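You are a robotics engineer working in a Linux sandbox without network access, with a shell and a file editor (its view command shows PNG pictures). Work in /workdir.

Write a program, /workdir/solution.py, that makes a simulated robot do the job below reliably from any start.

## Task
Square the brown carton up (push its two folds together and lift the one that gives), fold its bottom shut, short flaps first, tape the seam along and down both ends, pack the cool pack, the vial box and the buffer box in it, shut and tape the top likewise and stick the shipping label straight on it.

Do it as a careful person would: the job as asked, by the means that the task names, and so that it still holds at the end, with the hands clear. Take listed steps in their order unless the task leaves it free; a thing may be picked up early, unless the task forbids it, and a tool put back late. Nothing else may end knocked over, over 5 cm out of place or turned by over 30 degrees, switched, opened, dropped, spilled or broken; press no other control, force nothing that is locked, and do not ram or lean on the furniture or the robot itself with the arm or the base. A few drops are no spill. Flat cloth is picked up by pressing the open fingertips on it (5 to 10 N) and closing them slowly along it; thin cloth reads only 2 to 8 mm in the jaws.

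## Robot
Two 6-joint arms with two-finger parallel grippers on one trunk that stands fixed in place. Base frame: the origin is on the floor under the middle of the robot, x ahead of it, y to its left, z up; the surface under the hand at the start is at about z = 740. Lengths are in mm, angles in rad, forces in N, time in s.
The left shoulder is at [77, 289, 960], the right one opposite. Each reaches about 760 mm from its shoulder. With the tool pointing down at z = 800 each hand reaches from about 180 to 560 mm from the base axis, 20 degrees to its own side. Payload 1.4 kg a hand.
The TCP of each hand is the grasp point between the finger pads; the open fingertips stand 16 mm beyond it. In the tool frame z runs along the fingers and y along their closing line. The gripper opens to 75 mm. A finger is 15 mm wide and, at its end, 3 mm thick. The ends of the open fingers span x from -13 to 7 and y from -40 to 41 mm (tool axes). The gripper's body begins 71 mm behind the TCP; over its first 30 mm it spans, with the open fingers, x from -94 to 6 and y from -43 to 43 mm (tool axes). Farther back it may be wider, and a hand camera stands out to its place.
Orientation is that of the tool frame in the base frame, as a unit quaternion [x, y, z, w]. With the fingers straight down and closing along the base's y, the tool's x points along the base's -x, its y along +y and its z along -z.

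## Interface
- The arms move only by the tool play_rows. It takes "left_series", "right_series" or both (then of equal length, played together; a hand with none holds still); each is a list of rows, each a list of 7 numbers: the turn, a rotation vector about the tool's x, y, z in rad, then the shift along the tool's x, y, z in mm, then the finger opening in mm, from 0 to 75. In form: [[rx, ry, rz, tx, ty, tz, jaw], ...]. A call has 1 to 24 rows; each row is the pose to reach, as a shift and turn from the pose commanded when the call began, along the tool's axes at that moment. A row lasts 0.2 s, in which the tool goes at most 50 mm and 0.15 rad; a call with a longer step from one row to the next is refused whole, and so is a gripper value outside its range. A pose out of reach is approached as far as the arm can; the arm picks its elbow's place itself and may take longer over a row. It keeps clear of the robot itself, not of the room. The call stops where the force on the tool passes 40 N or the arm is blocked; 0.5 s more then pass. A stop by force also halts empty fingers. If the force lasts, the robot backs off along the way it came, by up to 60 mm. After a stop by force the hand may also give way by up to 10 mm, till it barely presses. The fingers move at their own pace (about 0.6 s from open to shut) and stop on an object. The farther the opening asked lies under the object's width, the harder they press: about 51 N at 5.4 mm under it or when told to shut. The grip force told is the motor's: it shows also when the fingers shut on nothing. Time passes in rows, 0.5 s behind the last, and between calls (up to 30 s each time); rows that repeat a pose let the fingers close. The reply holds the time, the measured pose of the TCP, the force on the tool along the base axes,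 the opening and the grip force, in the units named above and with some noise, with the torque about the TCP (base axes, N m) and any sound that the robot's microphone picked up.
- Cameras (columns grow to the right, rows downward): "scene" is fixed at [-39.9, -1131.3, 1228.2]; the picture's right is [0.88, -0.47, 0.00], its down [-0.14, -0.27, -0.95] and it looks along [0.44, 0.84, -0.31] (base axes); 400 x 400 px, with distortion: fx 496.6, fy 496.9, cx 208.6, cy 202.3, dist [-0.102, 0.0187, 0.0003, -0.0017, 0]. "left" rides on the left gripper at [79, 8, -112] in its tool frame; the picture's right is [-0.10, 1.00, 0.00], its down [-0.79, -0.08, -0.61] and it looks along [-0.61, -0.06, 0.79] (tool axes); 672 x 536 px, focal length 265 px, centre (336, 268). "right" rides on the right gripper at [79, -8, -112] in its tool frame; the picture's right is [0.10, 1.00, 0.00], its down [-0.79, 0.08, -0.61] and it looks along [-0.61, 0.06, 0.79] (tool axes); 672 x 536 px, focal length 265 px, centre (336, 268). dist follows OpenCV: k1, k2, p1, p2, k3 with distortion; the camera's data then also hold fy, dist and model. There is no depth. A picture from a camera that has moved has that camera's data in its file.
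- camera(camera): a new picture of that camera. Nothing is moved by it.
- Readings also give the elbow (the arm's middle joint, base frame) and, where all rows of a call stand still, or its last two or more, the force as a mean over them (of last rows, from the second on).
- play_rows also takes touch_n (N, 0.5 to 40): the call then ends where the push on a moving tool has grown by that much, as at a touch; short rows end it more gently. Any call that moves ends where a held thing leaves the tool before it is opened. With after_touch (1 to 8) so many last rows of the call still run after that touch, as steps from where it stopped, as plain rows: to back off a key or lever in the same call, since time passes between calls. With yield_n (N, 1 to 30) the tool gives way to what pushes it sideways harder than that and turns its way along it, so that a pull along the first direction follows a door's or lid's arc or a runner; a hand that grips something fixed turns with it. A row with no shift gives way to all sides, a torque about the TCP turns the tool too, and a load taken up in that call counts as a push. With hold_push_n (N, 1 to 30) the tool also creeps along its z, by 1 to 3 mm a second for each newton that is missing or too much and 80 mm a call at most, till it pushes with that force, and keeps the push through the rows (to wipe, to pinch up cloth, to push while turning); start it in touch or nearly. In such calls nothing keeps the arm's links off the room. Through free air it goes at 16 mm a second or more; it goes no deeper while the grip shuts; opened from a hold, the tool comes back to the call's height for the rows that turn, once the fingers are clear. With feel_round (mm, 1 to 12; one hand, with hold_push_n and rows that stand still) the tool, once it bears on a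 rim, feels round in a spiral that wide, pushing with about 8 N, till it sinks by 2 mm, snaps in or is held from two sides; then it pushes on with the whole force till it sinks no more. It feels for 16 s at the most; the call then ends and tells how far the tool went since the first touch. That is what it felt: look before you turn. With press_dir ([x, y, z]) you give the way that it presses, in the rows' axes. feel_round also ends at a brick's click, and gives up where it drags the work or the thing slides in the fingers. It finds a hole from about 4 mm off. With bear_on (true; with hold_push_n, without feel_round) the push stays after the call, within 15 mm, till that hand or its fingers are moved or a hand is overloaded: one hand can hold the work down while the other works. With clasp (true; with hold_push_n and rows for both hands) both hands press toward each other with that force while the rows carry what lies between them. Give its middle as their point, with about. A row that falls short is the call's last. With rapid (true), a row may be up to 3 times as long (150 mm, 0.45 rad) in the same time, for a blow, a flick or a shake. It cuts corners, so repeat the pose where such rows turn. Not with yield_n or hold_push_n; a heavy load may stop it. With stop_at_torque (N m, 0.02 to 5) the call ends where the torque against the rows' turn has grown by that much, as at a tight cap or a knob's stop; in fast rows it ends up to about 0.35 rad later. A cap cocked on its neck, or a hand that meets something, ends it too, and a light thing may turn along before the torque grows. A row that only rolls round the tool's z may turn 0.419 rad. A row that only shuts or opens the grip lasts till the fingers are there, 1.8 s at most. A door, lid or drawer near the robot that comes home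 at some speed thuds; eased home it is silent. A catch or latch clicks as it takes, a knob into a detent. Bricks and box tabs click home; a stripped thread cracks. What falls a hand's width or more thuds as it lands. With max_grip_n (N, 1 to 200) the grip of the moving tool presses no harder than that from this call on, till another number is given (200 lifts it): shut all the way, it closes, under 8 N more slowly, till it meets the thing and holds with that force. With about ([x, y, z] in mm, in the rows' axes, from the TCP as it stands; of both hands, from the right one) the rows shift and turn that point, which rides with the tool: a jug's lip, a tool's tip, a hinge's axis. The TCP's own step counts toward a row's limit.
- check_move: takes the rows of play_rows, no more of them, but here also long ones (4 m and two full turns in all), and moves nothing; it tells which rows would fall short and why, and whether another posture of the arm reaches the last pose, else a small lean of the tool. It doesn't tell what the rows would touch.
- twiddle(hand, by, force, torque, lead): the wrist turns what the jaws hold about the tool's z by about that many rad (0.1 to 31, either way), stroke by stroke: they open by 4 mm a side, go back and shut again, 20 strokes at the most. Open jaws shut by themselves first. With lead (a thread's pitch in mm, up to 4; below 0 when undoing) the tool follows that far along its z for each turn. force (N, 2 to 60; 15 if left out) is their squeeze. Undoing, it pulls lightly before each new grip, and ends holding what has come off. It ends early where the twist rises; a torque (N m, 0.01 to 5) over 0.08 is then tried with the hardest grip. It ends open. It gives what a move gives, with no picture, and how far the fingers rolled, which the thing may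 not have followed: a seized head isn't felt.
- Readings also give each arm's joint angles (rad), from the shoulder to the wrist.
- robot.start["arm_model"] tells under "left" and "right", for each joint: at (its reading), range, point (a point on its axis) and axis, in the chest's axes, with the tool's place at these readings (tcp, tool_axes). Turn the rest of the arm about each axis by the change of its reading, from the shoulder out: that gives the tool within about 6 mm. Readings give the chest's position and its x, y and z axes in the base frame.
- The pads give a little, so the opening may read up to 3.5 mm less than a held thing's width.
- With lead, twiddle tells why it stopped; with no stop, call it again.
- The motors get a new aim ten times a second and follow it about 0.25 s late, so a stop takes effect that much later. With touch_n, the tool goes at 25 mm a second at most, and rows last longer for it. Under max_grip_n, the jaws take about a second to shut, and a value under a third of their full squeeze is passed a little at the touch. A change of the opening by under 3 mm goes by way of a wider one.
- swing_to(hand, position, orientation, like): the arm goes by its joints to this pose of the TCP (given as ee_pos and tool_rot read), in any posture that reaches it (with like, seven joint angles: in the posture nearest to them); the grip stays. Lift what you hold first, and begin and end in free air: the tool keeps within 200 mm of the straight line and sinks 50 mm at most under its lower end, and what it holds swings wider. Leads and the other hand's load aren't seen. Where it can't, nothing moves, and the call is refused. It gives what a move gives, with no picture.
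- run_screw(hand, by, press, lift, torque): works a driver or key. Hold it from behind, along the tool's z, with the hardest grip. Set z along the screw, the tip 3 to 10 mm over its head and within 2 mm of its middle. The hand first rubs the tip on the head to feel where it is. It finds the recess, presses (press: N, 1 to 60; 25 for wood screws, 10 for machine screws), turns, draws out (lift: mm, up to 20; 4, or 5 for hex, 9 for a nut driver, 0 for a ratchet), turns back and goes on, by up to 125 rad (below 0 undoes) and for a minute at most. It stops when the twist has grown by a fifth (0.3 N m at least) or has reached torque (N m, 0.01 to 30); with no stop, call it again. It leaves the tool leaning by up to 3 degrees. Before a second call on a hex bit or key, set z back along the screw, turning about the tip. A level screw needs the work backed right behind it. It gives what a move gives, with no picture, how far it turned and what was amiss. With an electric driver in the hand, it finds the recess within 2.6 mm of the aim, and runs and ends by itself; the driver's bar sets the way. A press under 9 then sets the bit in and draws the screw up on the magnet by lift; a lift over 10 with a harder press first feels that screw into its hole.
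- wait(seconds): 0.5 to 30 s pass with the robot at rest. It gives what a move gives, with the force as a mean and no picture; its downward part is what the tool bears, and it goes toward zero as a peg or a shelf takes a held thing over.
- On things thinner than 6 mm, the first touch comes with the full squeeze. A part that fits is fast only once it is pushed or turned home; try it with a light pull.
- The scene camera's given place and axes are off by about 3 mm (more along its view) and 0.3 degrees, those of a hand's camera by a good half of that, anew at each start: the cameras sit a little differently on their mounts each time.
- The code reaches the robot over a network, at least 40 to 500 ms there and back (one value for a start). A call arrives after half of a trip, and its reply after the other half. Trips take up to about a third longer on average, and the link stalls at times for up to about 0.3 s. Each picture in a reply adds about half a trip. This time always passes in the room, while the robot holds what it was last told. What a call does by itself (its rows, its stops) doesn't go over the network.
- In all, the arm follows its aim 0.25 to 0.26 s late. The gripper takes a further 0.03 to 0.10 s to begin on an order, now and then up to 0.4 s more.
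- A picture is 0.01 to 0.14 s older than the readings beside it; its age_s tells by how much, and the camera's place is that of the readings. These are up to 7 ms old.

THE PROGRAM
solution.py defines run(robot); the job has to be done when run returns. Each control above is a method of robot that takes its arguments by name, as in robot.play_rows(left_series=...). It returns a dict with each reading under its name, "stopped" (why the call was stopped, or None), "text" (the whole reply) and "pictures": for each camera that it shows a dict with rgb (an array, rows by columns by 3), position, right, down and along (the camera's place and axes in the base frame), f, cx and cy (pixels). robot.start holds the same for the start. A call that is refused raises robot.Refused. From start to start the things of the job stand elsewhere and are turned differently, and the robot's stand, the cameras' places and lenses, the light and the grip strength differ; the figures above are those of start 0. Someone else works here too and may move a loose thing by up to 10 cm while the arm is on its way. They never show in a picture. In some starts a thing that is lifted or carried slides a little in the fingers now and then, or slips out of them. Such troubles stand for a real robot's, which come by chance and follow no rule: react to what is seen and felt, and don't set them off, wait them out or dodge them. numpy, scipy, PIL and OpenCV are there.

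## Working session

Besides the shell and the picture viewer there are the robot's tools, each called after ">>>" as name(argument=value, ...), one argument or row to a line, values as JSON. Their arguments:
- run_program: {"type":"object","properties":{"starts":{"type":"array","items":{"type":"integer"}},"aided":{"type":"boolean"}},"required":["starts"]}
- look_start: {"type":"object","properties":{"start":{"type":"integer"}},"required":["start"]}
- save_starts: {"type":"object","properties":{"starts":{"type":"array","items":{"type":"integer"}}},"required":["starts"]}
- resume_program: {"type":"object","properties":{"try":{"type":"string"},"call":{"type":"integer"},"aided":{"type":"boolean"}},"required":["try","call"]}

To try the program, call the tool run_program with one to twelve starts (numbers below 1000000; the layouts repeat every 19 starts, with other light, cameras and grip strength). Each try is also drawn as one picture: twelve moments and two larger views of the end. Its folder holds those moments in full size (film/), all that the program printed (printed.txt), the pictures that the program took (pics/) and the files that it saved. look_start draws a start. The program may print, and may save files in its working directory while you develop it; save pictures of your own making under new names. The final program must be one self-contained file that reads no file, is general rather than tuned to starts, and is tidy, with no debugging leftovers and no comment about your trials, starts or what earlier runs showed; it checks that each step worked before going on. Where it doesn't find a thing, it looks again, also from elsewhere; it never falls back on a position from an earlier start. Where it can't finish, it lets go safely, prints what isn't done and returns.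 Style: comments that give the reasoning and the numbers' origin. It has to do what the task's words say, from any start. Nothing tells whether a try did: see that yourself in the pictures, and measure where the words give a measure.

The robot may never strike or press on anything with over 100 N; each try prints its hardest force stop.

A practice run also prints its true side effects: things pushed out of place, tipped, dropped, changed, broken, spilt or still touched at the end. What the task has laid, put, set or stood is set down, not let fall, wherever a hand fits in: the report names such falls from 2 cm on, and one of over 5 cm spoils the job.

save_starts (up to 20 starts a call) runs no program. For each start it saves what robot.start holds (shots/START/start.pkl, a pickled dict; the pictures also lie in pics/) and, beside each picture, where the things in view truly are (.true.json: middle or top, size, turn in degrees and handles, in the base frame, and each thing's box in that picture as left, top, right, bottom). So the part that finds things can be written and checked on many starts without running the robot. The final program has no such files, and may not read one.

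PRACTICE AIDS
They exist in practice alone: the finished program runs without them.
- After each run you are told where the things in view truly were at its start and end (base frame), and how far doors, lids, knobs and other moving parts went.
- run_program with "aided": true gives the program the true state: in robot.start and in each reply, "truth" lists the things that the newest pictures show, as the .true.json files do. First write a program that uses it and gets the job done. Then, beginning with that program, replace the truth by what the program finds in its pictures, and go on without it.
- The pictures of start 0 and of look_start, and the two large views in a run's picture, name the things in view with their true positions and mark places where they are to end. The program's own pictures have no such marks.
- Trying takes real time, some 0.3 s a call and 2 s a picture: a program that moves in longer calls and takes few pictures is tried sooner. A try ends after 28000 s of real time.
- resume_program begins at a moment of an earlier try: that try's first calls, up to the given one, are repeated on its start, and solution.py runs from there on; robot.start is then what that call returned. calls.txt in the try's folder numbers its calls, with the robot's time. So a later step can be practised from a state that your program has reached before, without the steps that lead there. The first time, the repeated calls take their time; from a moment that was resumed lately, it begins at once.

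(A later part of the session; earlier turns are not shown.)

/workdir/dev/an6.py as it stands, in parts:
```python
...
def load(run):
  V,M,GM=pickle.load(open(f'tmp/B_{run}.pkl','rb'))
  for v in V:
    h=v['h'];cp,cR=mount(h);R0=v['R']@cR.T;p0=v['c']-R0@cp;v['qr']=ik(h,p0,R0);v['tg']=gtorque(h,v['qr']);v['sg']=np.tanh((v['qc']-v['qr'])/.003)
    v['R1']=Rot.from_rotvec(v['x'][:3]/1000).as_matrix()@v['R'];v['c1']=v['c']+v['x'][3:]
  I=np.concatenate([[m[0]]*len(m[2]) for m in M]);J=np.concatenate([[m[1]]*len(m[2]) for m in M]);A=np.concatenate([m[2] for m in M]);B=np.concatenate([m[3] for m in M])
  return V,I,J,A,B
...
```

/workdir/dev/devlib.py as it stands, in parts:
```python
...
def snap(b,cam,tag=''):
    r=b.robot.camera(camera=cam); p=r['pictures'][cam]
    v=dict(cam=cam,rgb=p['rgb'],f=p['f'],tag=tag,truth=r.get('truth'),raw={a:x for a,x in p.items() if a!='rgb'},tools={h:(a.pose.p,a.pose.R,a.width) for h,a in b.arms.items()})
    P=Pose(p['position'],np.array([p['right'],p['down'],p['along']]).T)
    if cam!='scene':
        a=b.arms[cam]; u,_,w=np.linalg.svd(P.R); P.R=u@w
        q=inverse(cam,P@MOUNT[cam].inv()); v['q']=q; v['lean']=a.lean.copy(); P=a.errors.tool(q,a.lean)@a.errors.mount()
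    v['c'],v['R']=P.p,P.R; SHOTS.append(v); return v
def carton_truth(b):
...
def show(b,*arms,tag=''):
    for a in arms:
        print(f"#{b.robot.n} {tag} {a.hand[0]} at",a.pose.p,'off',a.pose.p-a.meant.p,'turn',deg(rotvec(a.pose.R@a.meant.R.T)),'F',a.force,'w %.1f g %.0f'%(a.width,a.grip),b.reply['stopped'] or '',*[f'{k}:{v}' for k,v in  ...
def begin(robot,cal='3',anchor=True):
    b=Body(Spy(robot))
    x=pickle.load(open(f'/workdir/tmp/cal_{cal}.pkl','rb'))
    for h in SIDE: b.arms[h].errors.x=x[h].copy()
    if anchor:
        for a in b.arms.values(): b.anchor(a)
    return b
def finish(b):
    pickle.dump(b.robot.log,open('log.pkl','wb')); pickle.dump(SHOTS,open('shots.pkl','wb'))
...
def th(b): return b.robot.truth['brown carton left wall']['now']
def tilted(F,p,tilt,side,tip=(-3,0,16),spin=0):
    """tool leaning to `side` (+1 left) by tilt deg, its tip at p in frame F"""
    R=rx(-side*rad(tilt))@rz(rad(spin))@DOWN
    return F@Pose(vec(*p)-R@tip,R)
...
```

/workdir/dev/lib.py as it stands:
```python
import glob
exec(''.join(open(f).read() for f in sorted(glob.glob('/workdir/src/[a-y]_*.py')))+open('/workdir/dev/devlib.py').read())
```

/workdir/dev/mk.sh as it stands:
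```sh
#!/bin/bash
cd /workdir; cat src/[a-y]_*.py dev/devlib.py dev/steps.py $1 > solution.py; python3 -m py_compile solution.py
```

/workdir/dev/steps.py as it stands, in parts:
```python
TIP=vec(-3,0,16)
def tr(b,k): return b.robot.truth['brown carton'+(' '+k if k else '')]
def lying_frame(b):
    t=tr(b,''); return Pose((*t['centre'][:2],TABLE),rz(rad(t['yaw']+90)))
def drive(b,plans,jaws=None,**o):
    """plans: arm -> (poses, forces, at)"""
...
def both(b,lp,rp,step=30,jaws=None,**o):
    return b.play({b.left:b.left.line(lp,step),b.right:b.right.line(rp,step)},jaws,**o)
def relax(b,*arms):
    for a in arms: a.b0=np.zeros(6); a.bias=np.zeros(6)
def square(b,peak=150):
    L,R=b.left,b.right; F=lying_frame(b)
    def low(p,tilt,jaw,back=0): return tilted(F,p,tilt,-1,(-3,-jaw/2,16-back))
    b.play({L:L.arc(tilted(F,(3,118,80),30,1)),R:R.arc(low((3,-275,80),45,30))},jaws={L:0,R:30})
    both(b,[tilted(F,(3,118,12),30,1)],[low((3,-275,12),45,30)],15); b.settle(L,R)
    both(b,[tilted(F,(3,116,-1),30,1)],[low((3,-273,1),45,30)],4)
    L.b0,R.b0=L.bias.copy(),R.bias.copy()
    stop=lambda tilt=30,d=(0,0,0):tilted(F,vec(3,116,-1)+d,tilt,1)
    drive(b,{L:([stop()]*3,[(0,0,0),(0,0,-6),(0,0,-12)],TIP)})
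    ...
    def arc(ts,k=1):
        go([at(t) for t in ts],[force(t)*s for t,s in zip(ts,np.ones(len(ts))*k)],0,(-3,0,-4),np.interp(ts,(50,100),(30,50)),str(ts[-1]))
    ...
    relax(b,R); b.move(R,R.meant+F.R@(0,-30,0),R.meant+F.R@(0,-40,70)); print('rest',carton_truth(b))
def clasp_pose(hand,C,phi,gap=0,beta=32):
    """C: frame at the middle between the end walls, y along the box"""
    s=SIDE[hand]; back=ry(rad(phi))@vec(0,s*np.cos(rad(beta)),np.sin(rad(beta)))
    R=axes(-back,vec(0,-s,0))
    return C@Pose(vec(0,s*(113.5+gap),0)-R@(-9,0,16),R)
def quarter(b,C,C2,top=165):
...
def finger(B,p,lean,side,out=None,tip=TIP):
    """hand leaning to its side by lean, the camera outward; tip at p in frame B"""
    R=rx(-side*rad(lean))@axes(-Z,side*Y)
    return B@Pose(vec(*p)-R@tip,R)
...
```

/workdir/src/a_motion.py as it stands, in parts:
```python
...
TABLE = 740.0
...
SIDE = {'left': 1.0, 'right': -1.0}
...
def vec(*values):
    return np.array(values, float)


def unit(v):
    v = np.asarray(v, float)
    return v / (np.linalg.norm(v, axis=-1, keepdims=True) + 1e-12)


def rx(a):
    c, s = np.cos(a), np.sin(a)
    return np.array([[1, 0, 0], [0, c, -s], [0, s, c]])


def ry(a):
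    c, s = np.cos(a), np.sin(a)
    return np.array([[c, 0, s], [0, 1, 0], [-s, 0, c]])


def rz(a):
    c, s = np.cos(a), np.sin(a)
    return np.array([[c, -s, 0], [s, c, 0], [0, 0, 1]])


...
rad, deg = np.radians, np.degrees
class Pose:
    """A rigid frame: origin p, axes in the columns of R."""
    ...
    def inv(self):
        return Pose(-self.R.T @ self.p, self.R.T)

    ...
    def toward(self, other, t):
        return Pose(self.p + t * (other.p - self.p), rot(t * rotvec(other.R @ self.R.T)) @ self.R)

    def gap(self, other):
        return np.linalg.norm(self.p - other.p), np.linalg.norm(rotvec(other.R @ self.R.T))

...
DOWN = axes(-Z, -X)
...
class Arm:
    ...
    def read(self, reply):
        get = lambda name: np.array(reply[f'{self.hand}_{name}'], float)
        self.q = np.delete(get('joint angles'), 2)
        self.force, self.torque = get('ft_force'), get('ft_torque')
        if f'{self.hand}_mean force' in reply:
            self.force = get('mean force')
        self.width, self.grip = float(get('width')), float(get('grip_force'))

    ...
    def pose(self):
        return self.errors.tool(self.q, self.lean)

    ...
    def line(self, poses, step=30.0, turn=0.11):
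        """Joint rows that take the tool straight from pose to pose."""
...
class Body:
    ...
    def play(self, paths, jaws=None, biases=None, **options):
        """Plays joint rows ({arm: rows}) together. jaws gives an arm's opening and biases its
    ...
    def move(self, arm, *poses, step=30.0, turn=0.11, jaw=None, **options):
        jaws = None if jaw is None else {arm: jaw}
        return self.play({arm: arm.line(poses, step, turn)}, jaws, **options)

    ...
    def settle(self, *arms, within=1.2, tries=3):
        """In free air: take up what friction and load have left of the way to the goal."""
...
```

>>> run_program(
  starts=[7],
  aided=true,
)

```text
start 7: the program ran to its end; ended at 102 s after 53 calls; force stops 0; side effects: none; picture: runs/017_start7/film.png
truly, at the start (base frame, mm): brown carton middle [415.0, 75.0, 742.0], turned -90.0 degrees; cool pack middle [554.0, 380.0, 752.0], turned 157.0 degrees; brown carton inside top [370.0, 75.0, 818.0], turned -90.0 degrees; vial box middle [370.0, 260.0, 760.0], turned -2.0 degrees; buffer box middle [502.0, 255.0, 758.0], turned -47.0 degrees; shipping label middle [600.0, -225.0, 815.0], turned -90.0 degrees; brown carton back bottom flap middle [326.0, -75.0, 751.0], turned to 0.0 degrees (shut 90.0, open 0.0); brown carton left bottom flap middle [330.0, 110.0, 748.0], turned to 0.0 degrees (shut 90.0, open 0.0); brown carton back wall middle [415.0, -75.0, 751.0], turned to 178.0 degrees (shut 90.0, open 0.0); brown carton front bottom flap middle [326.0, 75.0, 742.0], turned to 0.0 degrees (shut 90.0, open 0.0); brown carton left wall middle [415.0, 110.0, 748.0], turned to 2.0 degrees (shut 90.0, open 0.0); brown carton back top flap middle [504.0, -75.0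, 751.0], turned to 0.0 degrees (shut 90.0, open 0.0); brown carton left top flap middle [500.0, 110.0, 748.0], turned to 0.0 degrees (shut 90.0, open 0.0); brown carton front top flap middle [504.0, 75.0, 742.0], turned to 0.0 degrees (shut 90.0, open 0.0); red tape gun middle [439.0, -351.0, 769.0], turned 10.0 degrees; label feeder middle [626.0, -225.0, 777.0], turned -90.0 degrees
truly, at the end (base frame, mm): brown carton middle [417.0, 51.0, 742.0], turned -91.0 degrees; cool pack middle [554.0, 380.0, 752.0], turned 157.0 degrees; brown carton inside top [372.0, 52.0, 818.0], turned -91.0 degrees; vial box middle [300.0, 451.0, 760.0], turned 0.0 degrees; buffer box middle [429.0, 452.0, 758.0], turned 1.0 degrees; shipping label middle [600.0, -225.0, 815.0], turned -90.0 degrees; brown carton left wall middle [417.0, 86.0, 750.0], turned to 3.3 degrees (shut 90.0, open 0.0); brown carton front bottom flap middle [328.0, 53.0, 742.0], turned to 0.2 degrees (shut 90.0, open 0.0); brown carton left bottom flap middle [332.0, 88.0, 750.0], turned to 0.0 degrees (shut 90.0, open 0.0); brown carton back wall middle [414.0, -99.0, 754.0], turned to 176.7 degrees (shut 90.0, open 0.0); brown carton front top flap middle [505.0, 49.0, 742.0], turned to 0.0 degrees (shut 90.0, open 0.0); brown carton left top flap middle [502.0, 84.0, 750.0], turned to 0.0 degrees (shut 90.0, open 0.0); brown carton back bottom flap middle [325.0, -97.0, 754.0], turned to 0.0 degrees (shut 90.0, open 0.0); brown carton back top flap middle [503.0, -101.0, 754.0], turned to 0.0 degrees (shut 90.0, open 0.0); label feeder middle [626.0, -225.0, 777.0], turned -90.0 degrees; leaflet middle [759.0, 70.0, 873.0], turned -90.0 degrees
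truly, parts that move: brown carton back bottom flap turns from 90 (shut) to 0 (open) degrees: 0 at the start, 0 to 0 on the way, 0 at the end; brown carton left bottom flap turns from 90 (shut) to 0 (open) degrees: 0 at the start, 0 to 0 on the way, 0 at the end; brown carton back wall turns from 90 (shut) to 0 (open) degrees: 178 at the start, 152.7 to 178 on the way, 176.7 at the end; brown carton front bottom flap turns from 90 (shut) to 0 (open) degrees: 0 at the start, 0 to 0.2 on the way, 0.2 at the end; brown carton left wall turns from 90 (shut) to 0 (open) degrees: 2 at the start, 2 to 27.3 on the way, 3.3 at the end; brown carton back top flap turns from 90 (shut) to 0 (open) degrees: 0 at the start, 0 to 0 on the way, 0 at the end; brown carton left top flap turns from 90 (shut) to 0 (open) degrees: 0 at the start, 0 to 0 on the way, 0 at the end; brown carton front top flap turns from 90 (shut) to 0 (open) degrees: 0 at the start, 0 to 0 on the way, 0 at the end
#8  l at [366.5 259.6 761.1] off [-3.  -0.4 -3. ] turn [-0.4  0.6  0.3] F [-0.  -0.3  1.2] w 51.0 g 21 
#20  l at [501.8 255.7 760.6] off [ 0.3  0.7 -3.5] turn [ 0.2 -0.2 -0.3] F [-0.4 -0.3  1.6] w 45.4 g 22 
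#34  th 2.0 r at [ 416.2 -101.8  816.6] off [ 1.4 -9.5 -5.8] turn [-1.1  1.3 -2. ] F [ -3.2 -11.2   0.8] w 29.9 g 1 
#35 12 th 2.0 r at [415.5 -99.4 817.3] off [ 0.7 -7.1 -5.2] turn [-1.2  1.5 -1.5] F [  0.3 -13.3  -0.4] w 75.1 g 0 
#36 16 th 8.3 r at [415.6 -97.8 816.2] off [ 0.8 -5.5 -6.3] turn [-1.5  1.3 -1.6] F [ -0.2 -15.9   1.2] w 75.1 g 0 
#37 20 th 12.6 r at [412.7 -93.  810.6] off [ -2.1  -0.7 -11.9] turn [-3.3  1.1 -1.1] F [ -0.7 -15.8   0.4] w 75.1 g 1 
#38  th 27.1 r at [414.9 -73.3 814.4] off [  0.   -3.9 -13.6] turn [-5.4  1.5 -1.3] F [  0.  -22.9   2.4] w 75.1 g 1 
#39  th 27.3 r at [414.9 -72.5 814.4] off [  0.   -3.1 -13.6] turn [-5.7  1.5 -1.4] F [ -1.2 -22.7   3.1] w 75.1 g 0 
#40  th 10.5 r at [ 414.5 -105.5  793.8] off [-0.4  1.8 -1.5] turn [-0.4  0.3  0.1] F [-4.9  3.1  2.3] w 75.1 g 0 
drawn l 9.7 | [414.0, 43.0, 742.0]
#48 12 th 3.3 r at [ 404.1 -129.8  779.8] off [-10.5  60.4   9.3] turn [11.5  1.5  2.1] F [ 0.5 -0.8 -1.3] w 0.0 g 38 
#49 25.0 th 3.3 r at [407.1 -99.8 813.3] off [-7.5 79.8 10.6] turn [14.7  1.1  2.4] F [-0.4 -1.  -3.4] w 0.0 g 38 
#50 46.0 th 3.3 r at [407.2 -93.5 848.5] off [-7.5 54.5  1.3] turn [10.   1.4  1.7] F [ 5.9  0.4 -2.1] w 0.0 g 38 
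#51 75.0 th 3.3 r at [407.8 -52.8 878.2] off [-7.  30.  -5.9] turn [5.  1.5 0.9] F [-4.1 -3.4 -1.4] w 0.0 g 38 
#52 105.0 th 3.3 r at [412.8  14.6 858.8] off [ -2.   17.2 -26.5] turn [1.5 1.  0. ] F [-8.7 -8.4 -0.3] w 0.0 g 38 
free 3.3 [417.0, 51.0, 742.0]
Failed('right unreachable [415.    4.7 883.6]')
```

View /workdir/runs/017_start7/film.png

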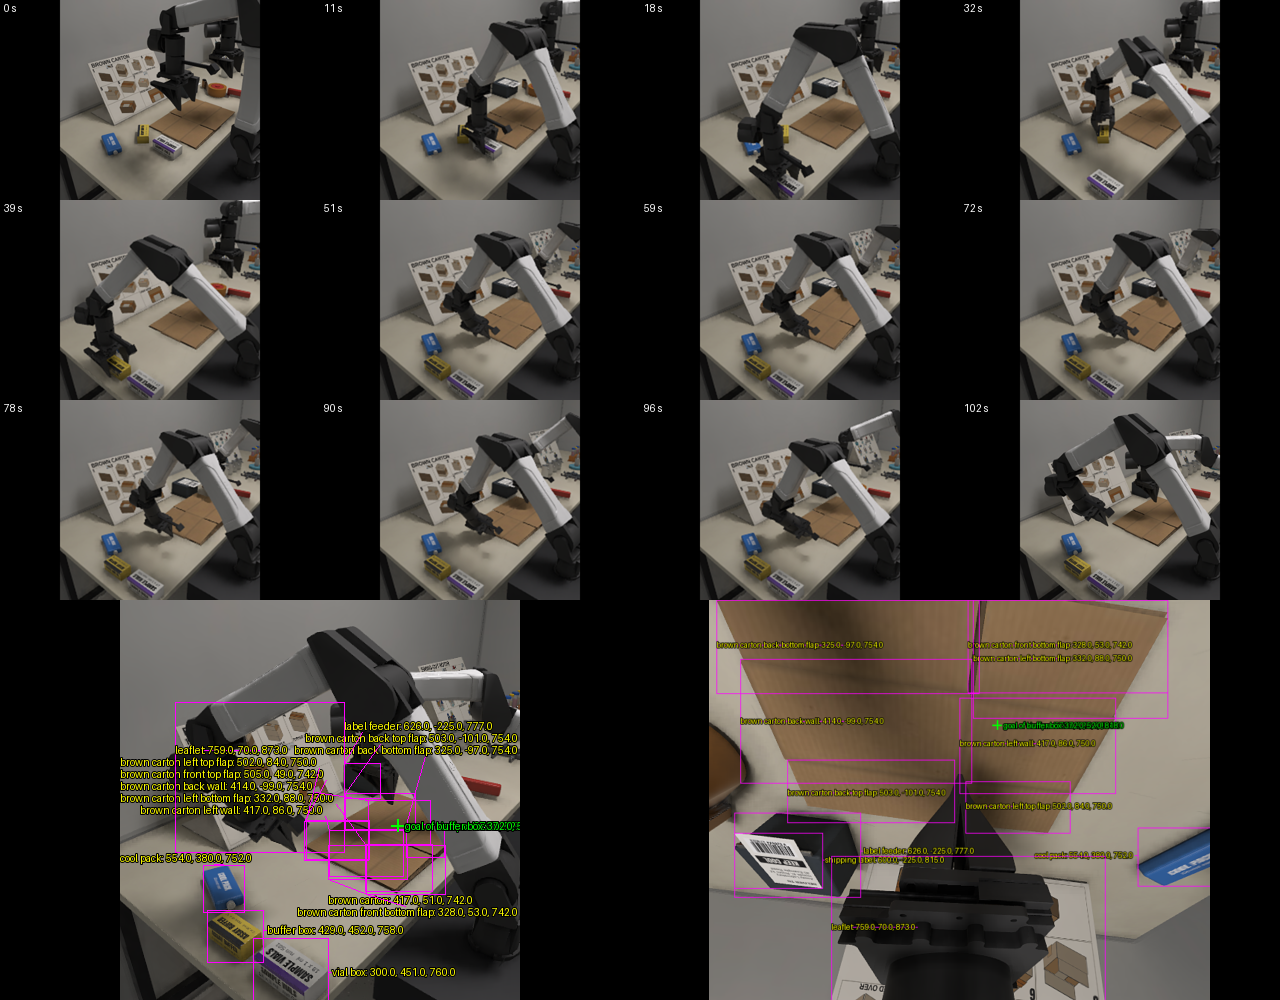

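```bash
cd /workdir; cat > dev/log.py <<'E'
import sys,pickle
exec(open('/workdir/dev/lib.py').read())
log=pickle.load(open(f'/workdir/runs/{sys.argv[1]}/log.pkl','rb'))
a,c=int(sys.argv[2]),int(sys.argv[3])
T={}
for i,d in enumerate(log):
    for t in d.get('truth') or []: T[t['name']]=t
    if a<=i<=c:
        w=T.get('brown carton left wall',{}).get('now'); k=T.get('brown carton',{})
        print(i,d['call'][0][:5],'t%.0f'%d.get('t',0),*[f"{h[0]} {np.array(d[h+'_ee_pos'])} F{np.array(d[h+'_ft_force'])} w{d[h+'_width']:.0f}" for h in SIDE if h+'_ee_pos' in d],w,k.get('centre'),k.get('yaw'),k.get('tilt'),d.get('stopped') or '')
E
python3 dev/log.py 017_start7 38 49
```

```text
38 play_ t68 l [411.1 203.4 752.3] F[ 2.5 19.1 14.7] w0 r [406.9 -73.1 822.5] F[  0.  -22.9   2.4] w75 27.1 [415.0, 92.0, 742.0] -90.0 0 
39 play_ t70 l [411.  203.4 752.4] F[-0.4 20.  15.4] w0 r [407.  -71.9 823. ] F[ -0.5 -23.    3.1] w75 27.3 [415.0, 92.0, 742.0] -90.0 0 
40 play_ t72 l [411.1 209.1 750.9] F[ 1.6  3.8 15.1] w0 r [ 404.7 -109.2  799.9] F[-4.9  3.1  2.3] w75 10.5 [413.0, 90.0, 742.0] -90.0 0 
41 play_ t74 l [414.4 188.  755.8] F[1.9 4.4 4.6] w0 r [ 408.2 -115.5  800. ] F[-3.2 -1.8  1.6] w75 10.9 [417.0, 74.0, 742.0] -90.0 0 
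42 play_ t78 l [410.2 179.9 755.2] F[0.1 0.8 4.2] w0 r [ 413.6 -187.6  792.4] F[-0.3  1.1 -3.3] w75 9.7 [414.0, 43.0, 742.0] -90.0 0 
43 play_ t80 l [413.9 199.1 750.6] F[-2.6  0.8 13.7] w0 r [ 413.8 -187.7  792.4] F[-1.   1.4 -1.8] w75 9.6 [415.0, 43.0, 742.0] -90.0 0 
44 play_ t81 l [414.  199.1 750.7] F[-1.2  0.7 12.7] w0 r [ 414.4 -201.5  810.2] F[-2.7 -0.2 -2.2] w75 8.7 [415.0, 43.0, 742.0] -90.0 0 
45 play_ t83 l [413.9 199.1 750.7] F[-0.7  0.6 13. ] w0 r [ 416.6 -199.9  776.7] F[-0.7 -0.4  1.1] w0 5.1 [415.0, 43.0, 743.0] -90.0 1 
46 play_ t84 l [413.9 199.1 750.6] F[-1.2  1.4 12.8] w0 r [ 416.4 -199.7  776.6] F[-1.8 -0.5  1.5] w0 5.1 [415.0, 43.0, 743.0] -90.0 1 
47 play_ t86 l [413.9 199.1 750.6] F[-1.6 -0.2 13.1] w0 r [ 414.4 -178.6  766.5] F[-4.  -1.5  1.1] w0 2.8 [415.0, 47.0, 747.0] -90.0 3 
48 play_ t88 l [412.9 186.1 752. ] F[ 3.7 11.7 19.8] w0 r [ 402.6 -124.9  782.8] F[ 0.5 -0.8 -1.3] w0 3.3 [417.0, 51.0, 742.0] -91.0 0 
49 play_ t90 l [406.6 168.9 752.1] F[0.5 4.9 7.1] w0 r [404.6 -92.8 818.3] F[-0.4 -1.  -3.4] w0 3.3 [417.0, 51.0, 742.0] -91.0 0 
```

```bash
cd /workdir; sed -n 20,28p runs/017_start7/calls.txt | cut -c1-120; cat > dev/e13.py <<'E'
def run(robot):
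    b=begin(robot,'7');L,R=b.left,b.right
    try:
        for lt,rt,lift in ((45,-2,8),(45,-12,8),(30,-12,14),(45,12,20),(22,30,8),(45,-8,20)):
            F=lying_frame(b)
            b.play({L:L.arc(tilted(F,(3,120,60),lt,1)),R:R.arc(tilted(F,(3,-280,60),rt,-1))},jaws={L:0,R:0})
            both(b,[tilted(F,(3,120,12),lt,1)],[tilted(F,(3,-280,12),rt,-1)],15); b.settle(L,R)
            both(b,[tilted(F,(3,116,-1),lt,1)],[tilted(F,(3,-272,1),rt,-1)],4)
            L.b0,R.b0=L.bias.copy(),R.bias.copy()
            stop=tilted(F,(3,116,-1),lt,1)
            drive(b,{L:([stop]*3,[(0,0,0),(0,0,-6),(0,0,-12)],TIP)})
            A=(F.inv()@(L.pose@TIP))[1]-5
            def go(ls,fs):
                c=[rx(-rad(l))@vec(0,-376,0) for l in ls]
                drive(b,{R:([tilted(F,x+(3,A,1),rt,-1) for x in c],[F.R@unit(-x)*f for x,f in zip(c,fs)],TIP),L:([stop]*len(ls),[F.R@(0,-.7*f,-12) for f in fs],TIP)})
            go([0]*4,[0,3,6,9]); go(np.linspace(0,lift,8),[10]*8); o=[]
            for f in (14,18,22,27):
                go([lift]*3,[f]*3); o.append((f,th(b),tr(b,'')['tilt']))
                if th(b)>6: break
            print(lt,rt,lift,o); show(b,R)
            go([lift]*2,[12,9]); go(np.linspace(lift,0,6),[8]*6); go([0]*2,[3,0]); relax(b,L,R)
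            both(b,[stop+(0,12,5),stop+(0,12,50)],[R.meant+(0,-15,3),R.meant+(0,-15,50)])
    except Exception as e: print(repr(e))
    finish(b)
E
dev/mk.sh dev/e13.py
```

```text
20 32.2 s play_rows
21 35.2 s play_rows
22 37.2 s play_rows
23 38.8 s play_rows
24 40.4 s play_rows
25 43.4 s play_rows
26 45.2 s play_rows
27 46.4 s play_rows
28 47.6 s play_rows
```

>>> resume_program(
  try="014_start7",
  call=24,
  aided=true,
)

```text
start 7: the program ran to its end; ended at 172 s after 87 calls; force stops 0; side effects: none; picture: runs/018_start7/film.png
truly, at the start (base frame, mm): brown carton middle [415.0, 75.0, 742.0], turned -90.0 degrees; cool pack middle [554.0, 380.0, 752.0], turned 157.0 degrees; brown carton inside top [370.0, 75.0, 818.0], turned -90.0 degrees; vial box middle [370.0, 260.0, 760.0], turned -2.0 degrees; buffer box middle [502.0, 255.0, 758.0], turned -47.0 degrees; shipping label middle [600.0, -225.0, 815.0], turned -90.0 degrees; brown carton back bottom flap middle [326.0, -75.0, 751.0], turned to 0.0 degrees (shut 90.0, open 0.0); brown carton left bottom flap middle [330.0, 110.0, 748.0], turned to 0.0 degrees (shut 90.0, open 0.0); brown carton back wall middle [415.0, -75.0, 751.0], turned to 178.0 degrees (shut 90.0, open 0.0); brown carton front bottom flap middle [326.0, 75.0, 742.0], turned to 0.0 degrees (shut 90.0, open 0.0); brown carton left wall middle [415.0, 110.0, 748.0], turned to 2.0 degrees (shut 90.0, open 0.0); brown carton back top flap middle [504.0, -75.0, 751.0], turned to 0.0 degrees (shut 90.0, open 0.0); brown carton left top flap middle [500.0, 110.0, 748.0], turned to 0.0 degrees (shut 90.0, open 0.0); brown carton front top flap middle [504.0, 75.0, 742.0], turned to 0.0 degrees (shut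 90.0, open 0.0); red tape gun middle [439.0, -351.0, 769.0], turned 10.0 degrees; label feeder middle [626.0, -225.0, 777.0], turned -90.0 degrees
truly, at the end (base frame, mm): brown carton middle [409.0, 109.0, 742.0], turned -92.0 degrees; cool pack middle [554.0, 380.0, 752.0], turned 157.0 degrees; brown carton inside top [364.0, 110.0, 818.0], turned -92.0 degrees; vial box middle [300.0, 448.0, 760.0], turned 0.0 degrees; buffer box middle [429.0, 452.0, 758.0], turned 1.0 degrees; shipping label middle [600.0, -225.0, 815.0], turned -90.0 degrees; brown carton left wall middle [410.0, 145.0, 758.0], turned to 9.5 degrees (shut 90.0, open 0.0); brown carton right wall middle [404.0, -76.0, 754.0], turned to 9.5 degrees (shut 90.0, open 0.0); brown carton left bottom flap middle [325.0, 147.0, 758.0], turned to 0.0 degrees (shut 90.0, open 0.0); brown carton left top flap middle [495.0, 143.0, 758.0], turned to 0.0 degrees (shut 90.0, open 0.0); brown carton back wall middle [405.0, -39.0, 770.0], turned to 170.5 degrees (shut 90.0, open 0.0); brown carton right bottom flap middle [319.0, -73.0, 754.0], turned to -0.0 degrees (shut 90.0, open 0.0); brown carton back top flap middle [493.0, -41.0, 770.0], turned to 0.0 degrees (shut 90.0, open 0.0); brown carton back bottom flap middle [316.0, -37.0, 770.0], turned to 0.0 degrees (shut 90.0, open 0.0); brown carton front bottom flap middle [320.0, 111.0, 742.0], turned to 0.1 degrees (shut 90.0, open 0.0); brown carton front top flap middle [497.0, 106.0, 742.0], turned to 0.0 degrees (shut 90.0, open 0.0)
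truly, parts that move: brown carton back bottom flap turns from 90 (shut) to 0 (open) degrees: 0 at the start, 0 to 0 on the way, 0 at the end; brown carton left bottom flap turns from 90 (shut) to 0 (open) degrees: 0 at the start, 0 to 0 on the way, 0 at the end; brown carton back wall turns from 90 (shut) to 0 (open) degrees: 178 at the start, 135.9 to 178 on the way, 170.5 at the end; brown carton front bottom flap turns from 90 (shut) to 0 (open) degrees: 0 at the start, 0 to 0.1 on the way, 0.1 at the end; brown carton left wall turns from 90 (shut) to 0 (open) degrees: 2 at the start, 2 to 44.1 on the way, 9.5 at the end; brown carton back top flap turns from 90 (shut) to 0 (open) degrees: 0 at the start, 0 to 0 on the way, 0 at the end; brown carton left top flap turns from 90 (shut) to 0 (open) degrees: 0 at the start, 0 to 0 on the way, 0 at the end; brown carton front top flap turns from 90 (shut) to 0 (open) degrees: 0 at the start, 0 to 0 on the way, 0 at the end
45 -2 8 [(14, 2.0, 8), (18, 2.0, 8), (22, 2.0, 8), (27, 24.0, 0)]
#15  r at [ 413.2 -160.9  815.1] off [-1.3 22.3  5.8] turn [ 2.8 -0.2  0.7] F [  1.8 -17.9   1.9] w 0.3 g 44 
45 -12 8 [(14, 23.8, 0)]
#29  r at [ 414.4 -158.9  812.9] off [ 1.7 15.9  3.9] turn [ 2.6 -0.6  0. ] F [-0.6 -9.7 -0.7] w 0.3 g 44 
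30 -12 14 [(14, 40.5, 0)]
#41  r at [ 406.2 -132.6  845.3] off [-2.2 27.6 -2.3] turn [ 4.8  0.1 -0.1] F [-1.  -6.7 -0.2] w 0.3 g 44 
45 12 20 [(14, 35.1, 10)]
#55  r at [ 407.5 -120.1  886.9] off [ 0.  30.8  1.7] turn [5.1 0.1 1.1] F [ 0.6 -3.5  0.1] w 0.3 g 44 
22 30 8 [(14, 28.7, 1)]
#69  r at [ 403.2 -140.4  816.9] off [-0.8 28.5  9.7] turn [5.  0.  1.3] F [ 0.8 -3.9 -2.4] w 0.3 g 44 
45 -8 20 [(14, 44.1, 9)]
#83  r at [405.7 -97.1 884.2] off [ 0.2 37.9 -1.2] turn [ 6.8 -0.5 -0.1] F [ 0.4 -3.7  0.2] w 0.3 g 44
```

```bash
cd /workdir; cat > dev/e13.py <<'E'
def run(robot):
    b=begin(robot,'7');L,R=b.left,b.right
    try:
        for lt,rt,lift,wig in ((45,-12,8,0),(45,-2,4,0),(45,-2,8,1),(32,-2,8,0),(45,-12,16,0),(52,4,8,0),(45,-2,8,0),(32,8,8,1),(45,-12,3,0)):
            F=lying_frame(b); t0=th(b)
            b.play({L:L.arc(tilted(F,(3,120,60),lt,1)),R:R.arc(tilted(F,(3,-280,60),rt,-1))},jaws={L:0,R:0})
            both(b,[tilted(F,(3,120,12),lt,1)],[tilted(F,(3,-280,12),rt,-1)],15); b.settle(L,R)
            both(b,[tilted(F,(3,116,-1),lt,1)],[tilted(F,(3,-272,1),rt,-1)],4)
            L.b0,R.b0=L.bias.copy(),R.bias.copy()
            stop=tilted(F,(3,116,-1),lt,1)
            drive(b,{L:([stop]*3,[(0,0,0),(0,0,-6),(0,0,-12)],TIP)})
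            A=(F.inv()@(L.pose@TIP))[1]-5
            def go(ls,fs):
                c=[rx(-rad(l))@vec(0,-376,0) for l in ls]
                drive(b,{R:([tilted(F,x+(3,A,1),rt,-1) for x in c],[F.R@unit(-x)*f for x,f in zip(c,fs)],TIP),L:([stop]*len(ls),[F.R@(0,-.7*f,-12) for f in fs],TIP)})
            go([0]*4,[0,3,6,9]); go(np.linspace(0,lift,8),[10]*8); o=[]
            for f in np.arange(13,35,3):
                go([lift]*3 if not wig else lift+vec(2,4,2,0,-2,-4,-2,0),[f]*(8 if wig else 3)); o.append((f,th(b),tr(b,'')['tilt']))
                if th(b)>5: break
            print('start',t0,'|',lt,rt,lift,wig,o[-2:])
            go([lift]*2,[12,9]); go(np.linspace(lift,0,6),[8]*6); go([0]*2,[3,0]); relax(b,L,R)
            both(b,[stop+(0,12,5),stop+(0,12,50)],[R.meant+(0,-15,3),R.meant+(0,-15,70)])
            F=lying_frame(b); P=lambda z:tilted(F,(0,-110,z),0,-1)
            b.move(R,P(70),P(12),step=15); drive(b,{R:([P(8)]*5,[(0,0,-f) for f in (5,10,15,15,15)],TIP)}); relax(b,R); b.move(R,P(60))
    except Exception as e: print(repr(e))
    finish(b)
E
dev/mk.sh dev/e13.py
```

```text
(no output)
```

>>> resume_program(
  try="014_start7",
  call=24,
  aided=true,
)

```text
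start 7: the program ran to its end; ended at 312 s after 159 calls; force stops 0; side effects: none; picture: runs/019_start7/film.png
truly, at the start (base frame, mm): brown carton middle [415.0, 75.0, 742.0], turned -90.0 degrees; cool pack middle [554.0, 380.0, 752.0], turned 157.0 degrees; brown carton inside top [370.0, 75.0, 818.0], turned -90.0 degrees; vial box middle [370.0, 260.0, 760.0], turned -2.0 degrees; buffer box middle [502.0, 255.0, 758.0], turned -47.0 degrees; shipping label middle [600.0, -225.0, 815.0], turned -90.0 degrees; brown carton back bottom flap middle [326.0, -75.0, 751.0], turned to 0.0 degrees (shut 90.0, open 0.0); brown carton left bottom flap middle [330.0, 110.0, 748.0], turned to 0.0 degrees (shut 90.0, open 0.0); brown carton back wall middle [415.0, -75.0, 751.0], turned to 178.0 degrees (shut 90.0, open 0.0); brown carton front bottom flap middle [326.0, 75.0, 742.0], turned to 0.0 degrees (shut 90.0, open 0.0); brown carton left wall middle [415.0, 110.0, 748.0], turned to 2.0 degrees (shut 90.0, open 0.0); brown carton back top flap middle [504.0, -75.0, 751.0], turned to 0.0 degrees (shut 90.0, open 0.0); brown carton left top flap middle [500.0, 110.0, 748.0], turned to 0.0 degrees (shut 90.0, open 0.0); brown carton front top flap middle [504.0, 75.0, 742.0], turned to 0.0 degrees (shut 90.0, open 0.0); red tape gun middle [439.0, -351.0, 769.0], turned 10.0 degrees; label feeder middle [626.0, -225.0, 777.0], turned -90.0 degrees
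truly, at the end (base frame, mm): brown carton middle [403.0, 133.0, 742.0], turned -94.0 degrees; cool pack middle [554.0, 380.0, 752.0], turned 157.0 degrees; brown carton inside top [358.0, 136.0, 818.0], turned -94.0 degrees; vial box middle [300.0, 448.0, 760.0], turned 0.0 degrees; buffer box middle [429.0, 452.0, 758.0], turned 1.0 degrees; shipping label middle [600.0, -225.0, 815.0], turned -90.0 degrees; brown carton back wall middle [393.0, -17.0, 752.0], turned to 177.5 degrees (shut 90.0, open 0.0); brown carton left wall middle [405.0, 168.0, 749.0], turned to 2.5 degrees (shut 90.0, open 0.0); brown carton back bottom flap middle [304.0, -11.0, 752.0], turned to 0.0 degrees (shut 90.0, open 0.0); brown carton back top flap middle [481.0, -23.0, 752.0], turned to 0.0 degrees (shut 90.0, open 0.0); brown carton left bottom flap middle [320.0, 174.0, 749.0], turned to 0.0 degrees (shut 90.0, open 0.0); brown carton left top flap middle [490.0, 162.0, 749.0], turned to 0.0 degrees (shut 90.0, open 0.0); brown carton front bottom flap middle [314.0, 139.0, 742.0], turned to 0.1 degrees (shut 90.0, open 0.0); brown carton front top flap middle [492.0, 127.0, 742.0], turned to 0.0 degrees (shut 90.0, open 0.0); label feeder middle [626.0, -225.0, 777.0], turned -90.0 degrees; leaflet middle [759.0, 70.0, 873.0], turned -90.0 degrees
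truly, parts that move: brown carton back bottom flap turns from 90 (shut) to 0 (open) degrees: 0 at the start, 0 to 0 on the way, 0 at the end; brown carton left bottom flap turns from 90 (shut) to 0 (open) degrees: 0 at the start, 0 to 0 on the way, 0 at the end; brown carton back wall turns from 90 (shut) to 0 (open) degrees: 178 at the start, 135.7 to 178 on the way, 177.5 at the end; brown carton front bottom flap turns from 90 (shut) to 0 (open) degrees: 0 at the start, 0 to 0.1 on the way, 0.1 at the end; brown carton left wall turns from 90 (shut) to 0 (open) degrees: 2 at the start, 2 to 44.3 on the way, 2.5 at the end; brown carton back top flap turns from 90 (shut) to 0 (open) degrees: 0 at the start, 0 to 0 on the way, 0 at the end; brown carton left top flap turns from 90 (shut) to 0 (open) degrees: 0 at the start, 0 to 0 on the way, 0 at the end; brown carton front top flap turns from 90 (shut) to 0 (open) degrees: 0 at the start, 0 to 0 on the way, 0 at the end
start 2.0 | 45 -12 8 0 [(np.int64(22), 2.0, 8), (np.int64(25), 24.9, 0)]
start 2.7 | 45 -2 4 0 [(np.int64(13), 13.9, 0)]
start 2.7 | 45 -2 8 1 [(np.int64(13), 23.3, 0)]
start 2.6 | 32 -2 8 0 [(np.int64(13), 24.0, 0)]
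start 2.6 | 45 -12 16 0 [(np.int64(13), 43.9, 1)]
start 3.4 | 52 4 8 0 [(np.int64(13), 25.9, 0)]
start 2.9 | 45 -2 8 0 [(np.int64(13), 25.7, 0)]
start 2.6 | 32 8 8 1 [(np.int64(13), 23.9, 0)]
start 2.5 | 45 -12 3 0 [(np.int64(13), 11.6, 0)]
```

```bash
cd /workdir; python3 - <<'E'
s=open('dev/steps.py').read()
i,j=s.index('def square('),s.index('def clasp_pose')
s=s[:i]+'''def leaning(F,p,side=0,back=0,spin=0,tip=TIP):
    R=ry(-rad(back))@rx(-rad(side))@rz(rad(spin))@DOWN
    return F@Pose(vec(*p)-R@tip,R)
def drag(b,G):
    L,R=b.left,b.right; F=lying_frame(b)
    def P(F,a,z):
        p=F@(0,-75+110*SIDE[a.hand],0); return leaning(Pose(),(p[0],p[1],TABLE+z),12*SIDE[a.hand],5)
    b.play({a:a.arc(P(F,a,70)) for a in (L,R)},jaws={L:0,R:0}); both(b,[P(F,L,20)],[P(F,R,20)],15); b.settle(L,R); L.b0,R.b0=L.bias.copy(),R.bias.copy()
    drive(b,{a:([P(F,a,z) for z in (14,9,8,8,8)],[(0,0,-f) for f in (0,1,3,5,5)],TIP) for a in (L,R)})
    n=int(max(F.gap(G)[0]/10,F.gap(G)[1]/.05))+2; ts=np.r_[np.linspace(0,1,n)[1:],1,1]
    drive(b,{a:([P(F.toward(G,t),a,8) for t in ts],vec(0,0,-5)+2.5*unit(P(G,a,0).p-P(F,a,0).p),TIP) for a in (L,R)})
    drive(b,{a:([P(G,a,z) for z in (8,8,20,45,70)],[(0,0,-f) for f in (5,2,0,0,0)],TIP) for a in (L,R)}); relax(b,L,R); print('dragged',tr(b,'')['centre'],tr(b,'')['yaw'])
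def square(b,peak=150):
    L,R=b.left,b.right; F=lying_frame(b)
    rp=lambda p,t=6,back=8:leaning(F,p,t,back)
    b.play({L:L.arc(leaning(F,(3,120,60),45)),R:R.arc(rp((3,-280,60)))},jaws={L:0,R:0})
    both(b,[leaning(F,(3,120,12),45)],[rp((3,-280,12))],15); b.settle(L,R)
    stop=lambda tilt=45,d=(0,0,0):leaning(F,vec(3,116,-1)+d,tilt)
    both(b,[stop()],[rp((3,-272,1))],4)
    L.b0,R.b0=L.bias.copy(),R.bias.copy()
    drive(b,{L:([stop()]*3,[(0,0,0),(0,0,-6),(0,0,-12)],TIP)})
    A=(F.inv()@(L.pose@TIP))[1]-5
    span=lambda:np.linalg.norm(L.pose@TIP-R.pose@TIP)
    def go(poses,forces,at=TIP,ltilt=45,tag=''):
        forces=np.array(forces)
        drive(b,{R:(poses,forces@F.R.T,at),L:([stop(a) for a in np.ones(len(poses))*ltilt],[F.R@(0,-.7*f[1],-12) for f in forces],TIP)})
        if tag: show(b,R,tag=tag+' th %.1f span %.1f'%(th(b),span()))
    def lifted(ls,fs,tag=''):
        c=[rx(-rad(l))@vec(0,-376,0) for l in ls]
        go([rp(x+(3,A,1)) for x in c],[unit(-x)*f for x,f in zip(c,fs)],tag=tag)
    lifted([0]*4,[0,3,6,9]); lifted(np.linspace(0,8,8),[10]*8); lifted([8]*3,[13,16,16],'16'); last=span()
    for f in np.arange(19,35,3):
        lifted(8+vec(1.5,3,1.5,0,-1.5,0),[f]*6,str(f)); 
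        if span()<last-4: break
        last=span()
    A=(F.inv()@(L.pose@TIP))[1]-5
    def fold(t): t=rad(t); return vec(3,A-220-150*np.cos(t),3.5+150*np.sin(t))
    def force(t):
        return vec(0,np.interp(t,(25,35,50,70,90,105,120,150),(16,14,11,8,6,4.5,2.5,0)),-np.interp(t,(10,25,50,70,90,105,120,150),(2,3,4,5,6,9,10,8)))
    ts=np.linspace(25,46,7); go([rp(fold(t)+(0,-6,-4)) for t in ts],[force(t) for t in ts],tag='46')
    ts=np.linspace(43,12,8); go([rp(fold(t)+(0,-6,-4)) for t in ts],[force(t)*k for t,k in zip(ts,np.linspace(.6,0,8))])
    b.move(R,rp(fold(12)+(0,-25,-4)),rp((3,A-392,6)),rp((3,A-378,6)),step=8); print('rest',th(b),tr(b,'')['centre'])
    at=lambda t:rp(fold(t)+rx(-rad(max(0,t-105)))@(0,np.interp(t,(90,115),(-12,-12)),-22),np.interp(t,(0,80,115),(0,0,12)),np.interp(t,(0,115),(8,15)))
    def arc(ts,k=1):
        go([at(t) for t in ts],[force(t)*s for t,s in zip(ts,np.ones(len(ts))*k)],(-3,0,-4),np.interp(ts,(70,100),(45,50)),str(ts[-1]))
    arc([12]*4,[.2,.4,.6,.8])
    for a,c in ((14,46),(48,75),(78,105)): arc(np.arange(a,c+.1,2 if a<47 else 3))
    b.play({L:L.line([stop(50,(0,25,8)),stop(50,(0,110,40)),stop(30,(0,130,130))],20)},biases={L:np.zeros(6)}); relax(b,L); print('free',th(b),tr(b,'')['centre'])
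    for ts in (np.linspace(108,130,8),np.linspace(132,peak,8)):
        drive(b,{R:([at(t) for t in ts],[F.R@force(t) for t in ts],(-3,0,6))}); show(b,R,tag='th %.1f %s'%(th(b),tr(b,'')['centre'])); print(F.inv()@(R.pose@TIP))
    ts=np.linspace(peak,84,18); drive(b,{R:([at(t) for t in ts],[F.R@force(t)*np.interp(t,(95,peak),(0,.7)) for t in ts],(-3,0,6))})
    relax(b,R); b.move(R,R.meant+F.R@(0,-30,0),R.meant+F.R@(0,-40,70)); print('rest',carton_truth(b))
'''+s[j:]
open('dev/steps.py','w').write(s)
E
cat > dev/e12.py <<'E'
def run(robot):
    b=begin(robot,'7');L,R=b.left,b.right
    try:
        drag(b,Pose((380,40,TABLE)))
        square(b); snap(b,'scene'); print(carton_truth(b))
    except Exception as e: print(repr(e))
    finish(b)
E
dev/mk.sh dev/e12.py
```

```text
(no output)
```

>>> resume_program(
  try="014_start7",
  call=24,
  aided=true,
)

```text
start 7: the program ran to its end; ended at 111 s after 36 calls; force stops 0; side effects: none; picture: runs/020_start7/film.png
truly, at the start (base frame, mm): brown carton middle [415.0, 75.0, 742.0], turned -90.0 degrees; cool pack middle [554.0, 380.0, 752.0], turned 157.0 degrees; brown carton inside top [370.0, 75.0, 818.0], turned -90.0 degrees; vial box middle [370.0, 260.0, 760.0], turned -2.0 degrees; buffer box middle [502.0, 255.0, 758.0], turned -47.0 degrees; shipping label middle [600.0, -225.0, 815.0], turned -90.0 degrees; brown carton back bottom flap middle [326.0, -75.0, 751.0], turned to 0.0 degrees (shut 90.0, open 0.0); brown carton left bottom flap middle [330.0, 110.0, 748.0], turned to 0.0 degrees (shut 90.0, open 0.0); brown carton back wall middle [415.0, -75.0, 751.0], turned to 178.0 degrees (shut 90.0, open 0.0); brown carton front bottom flap middle [326.0, 75.0,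 742.0], turned to 0.0 degrees (shut 90.0, open 0.0); brown carton left wall middle [415.0, 110.0, 748.0], turned to 2.0 degrees (shut 90.0, open 0.0); brown carton back top flap middle [504.0, -75.0, 751.0], turned to 0.0 degrees (shut 90.0, open 0.0); brown carton left top flap middle [500.0, 110.0, 748.0], turned to 0.0 degrees (shut 90.0, open 0.0); brown carton front top flap middle [504.0, 75.0, 742.0], turned to 0.0 degrees (shut 90.0, open 0.0); red tape gun middle [439.0, -351.0, 769.0], turned 10.0 degrees; label feeder middle [626.0, -225.0, 777.0], turned -90.0 degrees
truly, at the end (base frame, mm): brown carton middle [381.0, 139.0, 742.0], turned -94.0 degrees; cool pack middle [554.0, 380.0, 752.0], turned 157.0 degrees; vial box middle [300.0, 448.0, 760.0], turned 0.0 degrees; buffer box middle [429.0, 452.0, 758.0], turned 1.0 degrees; shipping label middle [600.0, -225.0, 815.0], turned -90.0 degrees; brown carton left wall middle [386.0, 215.0, 810.0], turned to 61.3 degrees (shut 90.0, open 0.0); brown carton left bottom flap middle [301.0, 220.0, 810.0], turned to 0.0 degrees (shut 90.0, open 0.0); brown carton left top flap middle [471.0, 209.0, 810.0], turned to 0.0 degrees (shut 90.0, open 0.0); brown carton right wall middle [371.0, -8.0, 809.0], turned to 61.3 degrees (shut 90.0, open 0.0); brown carton right top flap middle [456.0, -13.0, 808.0], turned to -0.0 degrees (shut 90.0, open 0.0); brown carton back wall middle [376.0, 68.0, 877.0], turned to 118.7 degrees (shut 90.0, open 0.0); brown carton right bottom flap middle [287.0, -2.0, 808.0], turned to 0.0 degrees (shut 90.0, open 0.0); brown carton back top flap middle [465.0, 62.0, 877.0], turned to 0.0 degrees (shut 90.0, open 0.0); brown carton front bottom flap middle [292.0, 145.0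, 742.0], turned to 0.2 degrees (shut 90.0, open 0.0); brown carton back bottom flap middle [288.0, 73.0, 877.0], turned to 0.0 degrees (shut 90.0, open 0.0); brown carton front top flap middle [470.0, 134.0, 742.0], turned to 0.0 degrees (shut 90.0, open 0.0)
truly, parts that move: brown carton back bottom flap turns from 90 (shut) to 0 (open) degrees: 0 at the start, 0 to 0 on the way, 0 at the end; brown carton left bottom flap turns from 90 (shut) to 0 (open) degrees: 0 at the start, 0 to 0 on the way, 0 at the end; brown carton back wall turns from 90 (shut) to 0 (open) degrees: 178 at the start, 61.8 to 178 on the way, 118.7 at the end; brown carton front bottom flap turns from 90 (shut) to 0 (open) degrees: 0 at the start, 0 to 0.2 on the way, 0.2 at the end; brown carton left wall turns from 90 (shut) to 0 (open) degrees: 2 at the start, 2 to 118.2 on the way, 61.3 at the end; brown carton back top flap turns from 90 (shut) to 0 (open) degrees: 0 at the start, 0 to 0 on the way, 0 at the end; brown carton left top flap turns from 90 (shut) to 0 (open) degrees: 0 at the start, 0 to 0 on the way, 0 at the end; brown carton front top flap turns from 90 (shut) to 0 (open) degrees: 0 at the start, 0 to 0.1 on the way, 0 at the end
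dragged [386.0, 48.0, 742.0] -88.0
#20 16 th 2.0 span 367.6 r at [ 389.6 -199.2  809.5] off [-3.  10.3  0.9] turn [1.5 0.9 1. ] F [  2.7 -11.8  -0.4] w 0.0 g 43 
#21 19 th 2.0 span 365.6 r at [ 384.5 -198.4  807.9] off [-8.  11.2 -0.8] turn [1.1 1.9 1. ] F [  0.1 -14.2  -0.5] w 0.0 g 43 
#22 22 th 2.0 span 365.2 r at [ 383.5 -198.   807.4] off [-9.  11.5 -1.2] turn [1.1 2.2 0.8] F [ -0.6 -17.9  -0.8] w 0.0 g 43 
#23 25 th 24.8 span 356.4 r at [ 383.2 -189.4  815.3] off [-9.4 20.1  6.7] turn [2.8 1.9 1. ] F [ -2.  -17.4   2.8] w 0.0 g 44 
#24 46 th 47.2 span 341.7 r at [ 383.5 -159.9  863.2] off [-7.7 12.4  0.5] turn [2.2 1.5 0.9] F [-3.2 -8.5  0.1] w 0.0 g 43 
rest 14.9 [385.0, 54.0, 742.0]
#27 12 th 17.3 span 368.4 r at [ 388.2 -206.2  768.5] off [-4.5 16.3  0.5] turn [2.6 0.7 1. ] F [ 3.3 -6.9  0.7] w 0.0 g 44 
#28 46.0 th 53.1 span 330.1 r at [ 386.4 -155.5  844. ] off [-4.4 24.5 -0.5] turn [4.5 1.  1.7] F [ 0.9 -4.6 -1.7] w 0.0 g 43 
#29 75.0 th 77.9 span 287.5 r at [378.8 -99.8 873.8] off [-9.3 14.9 -7.5] turn [2.3 2.2 0.8] F [-4.3 -5.6 -0.4] w 0.0 g 44 
#30 105.0 th 109.6 span 221.6 r at [375.5 -27.4 863.2] off [ -9.3   7.4 -17.7] turn [0.5 2.8 0.1] F [-1.9 -3.5  0.3] w 0.0 g 43 
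free 95.3 [379.0, 92.0, 742.0]
#32 th 106.9 [379.0, 119.0, 742.0] r at [373.6  14.1 838. ] off [ -9.3  -1.3 -19.9] turn [-0.8  2.8 -0.1] F [-5.8 -6.8  2.2] w 0.0 g 44 
[ -7.3 -37.   83.4]
#33 th 118.2 [379.0, 119.0, 742.0] r at [376.2  41.8 825.6] off [-5.7 -3.2 -0.2] turn [-0.2  2.1  0. ] F [-3.8 -7.8  7.4] w 0.0 g 44 
[-3.6 -9.2 71. ]
rest l 61.3 | b 118.7 | bottom l0 f0 b0 | top l0 f0 b0 | carton [381.0, 139.0, 742.0] y-94 t0 | carton inside [337.0, 142.0, 818.0] y-94 tNone
l 61.3 | b 118.7 | r 61.3 | bottom l0 r0 f0 b0 | top l0 f0 b0 | carton [381.0, 139.0, 742.0] y-94 t0 | carton inside [337.0, 142.0, 818.0] y-94 tNone
```

```bash
cd /workdir; python3 - <<'E'
s=open('dev/steps.py').read()
i,j=s.index("    b.move(R,rp(fold(12)+(0,-25,-4))"),s.index('def clasp_pose')
s=s[:i]+'''    EDGE=vec(-28,0,-2)
    at=lambda t,off=0:finger(F,fold(t)+(-3,-3-off,2),np.interp(t,(30,105,150),(20,-8,-12)),-1,tip=EDGE)
    b.move(R,rp(fold(12)+(0,-25,10))); b.move(R,at(15,22)+(0,0,15),jaw=50); b.move(R,at(15,22),at(15,6),step=8); print('rest',th(b),tr(b,'')['centre'])
    def arc(ts,k=1):
        go([at(t) for t in ts],[force(t)*s for t,s in zip(ts,np.ones(len(ts))*k)],EDGE,np.interp(ts,(70,100),(45,50)),str(ts[-1]))
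    arc([15]*4,[.2,.4,.6,.7])
    for a,c in ((17,46),(48,75),(78,108)): arc(np.arange(a,c+.1,3))
    b.play({L:L.line([stop(50,(0,25,8)),stop(50,(0,110,40)),stop(30,(0,130,130))],20)},biases={L:np.zeros(6)}); relax(b,L); print('free',th(b),tr(b,'')['centre'])
    for ts in (np.linspace(110,130,8),np.linspace(132,peak,8)):
        drive(b,{R:([at(t) for t in ts],[F.R@force(t) for t in ts],EDGE)}); show(b,R,tag='th %.1f %s'%(th(b),tr(b,'')['centre'])); print(F.inv()@(R.pose@EDGE))
    ts=np.linspace(peak,84,18); drive(b,{R:([at(t) for t in ts],[F.R@force(t)*np.interp(t,(95,peak),(0,.7)) for t in ts],EDGE)})
    relax(b,R); b.move(R,R.meant+F.R@(0,-20,20),R.meant+F.R@(0,-60,70)); print('rest',carton_truth(b))
'''+s[j:]
s=s.replace("(16,14,11,8,6,4.5,2.5,0)),-np.interp(t,(10,25,50,70,90,105,120,150),(2,3,4,5,6,9,10,8)))","(13,11,8,6,4,2.5,1.5,0)),-np.interp(t,(10,25,50,70,90,105,120,150),(2,3,4,5,7,9,9,7)))")
open('dev/steps.py','w').write(s)
E
cat > dev/e12.py <<'E'
def run(robot):
    b=begin(robot,'7');L,R=b.left,b.right
    try:
        drag(b,Pose((375,20,TABLE)))
        square(b); snap(b,'scene'); print(carton_truth(b))
        F=lying_frame(b); print('flip from call',b.robot.n)
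        if abs(th(b)-90)<12:
            quarter(b,F+(0,0,76.5),Pose((390,0,TABLE+126.5))); snap(b,'scene')
    except Exception as e: print(repr(e))
    finish(b)
E
dev/mk.sh dev/e12.py
```

```text
(no output)
```

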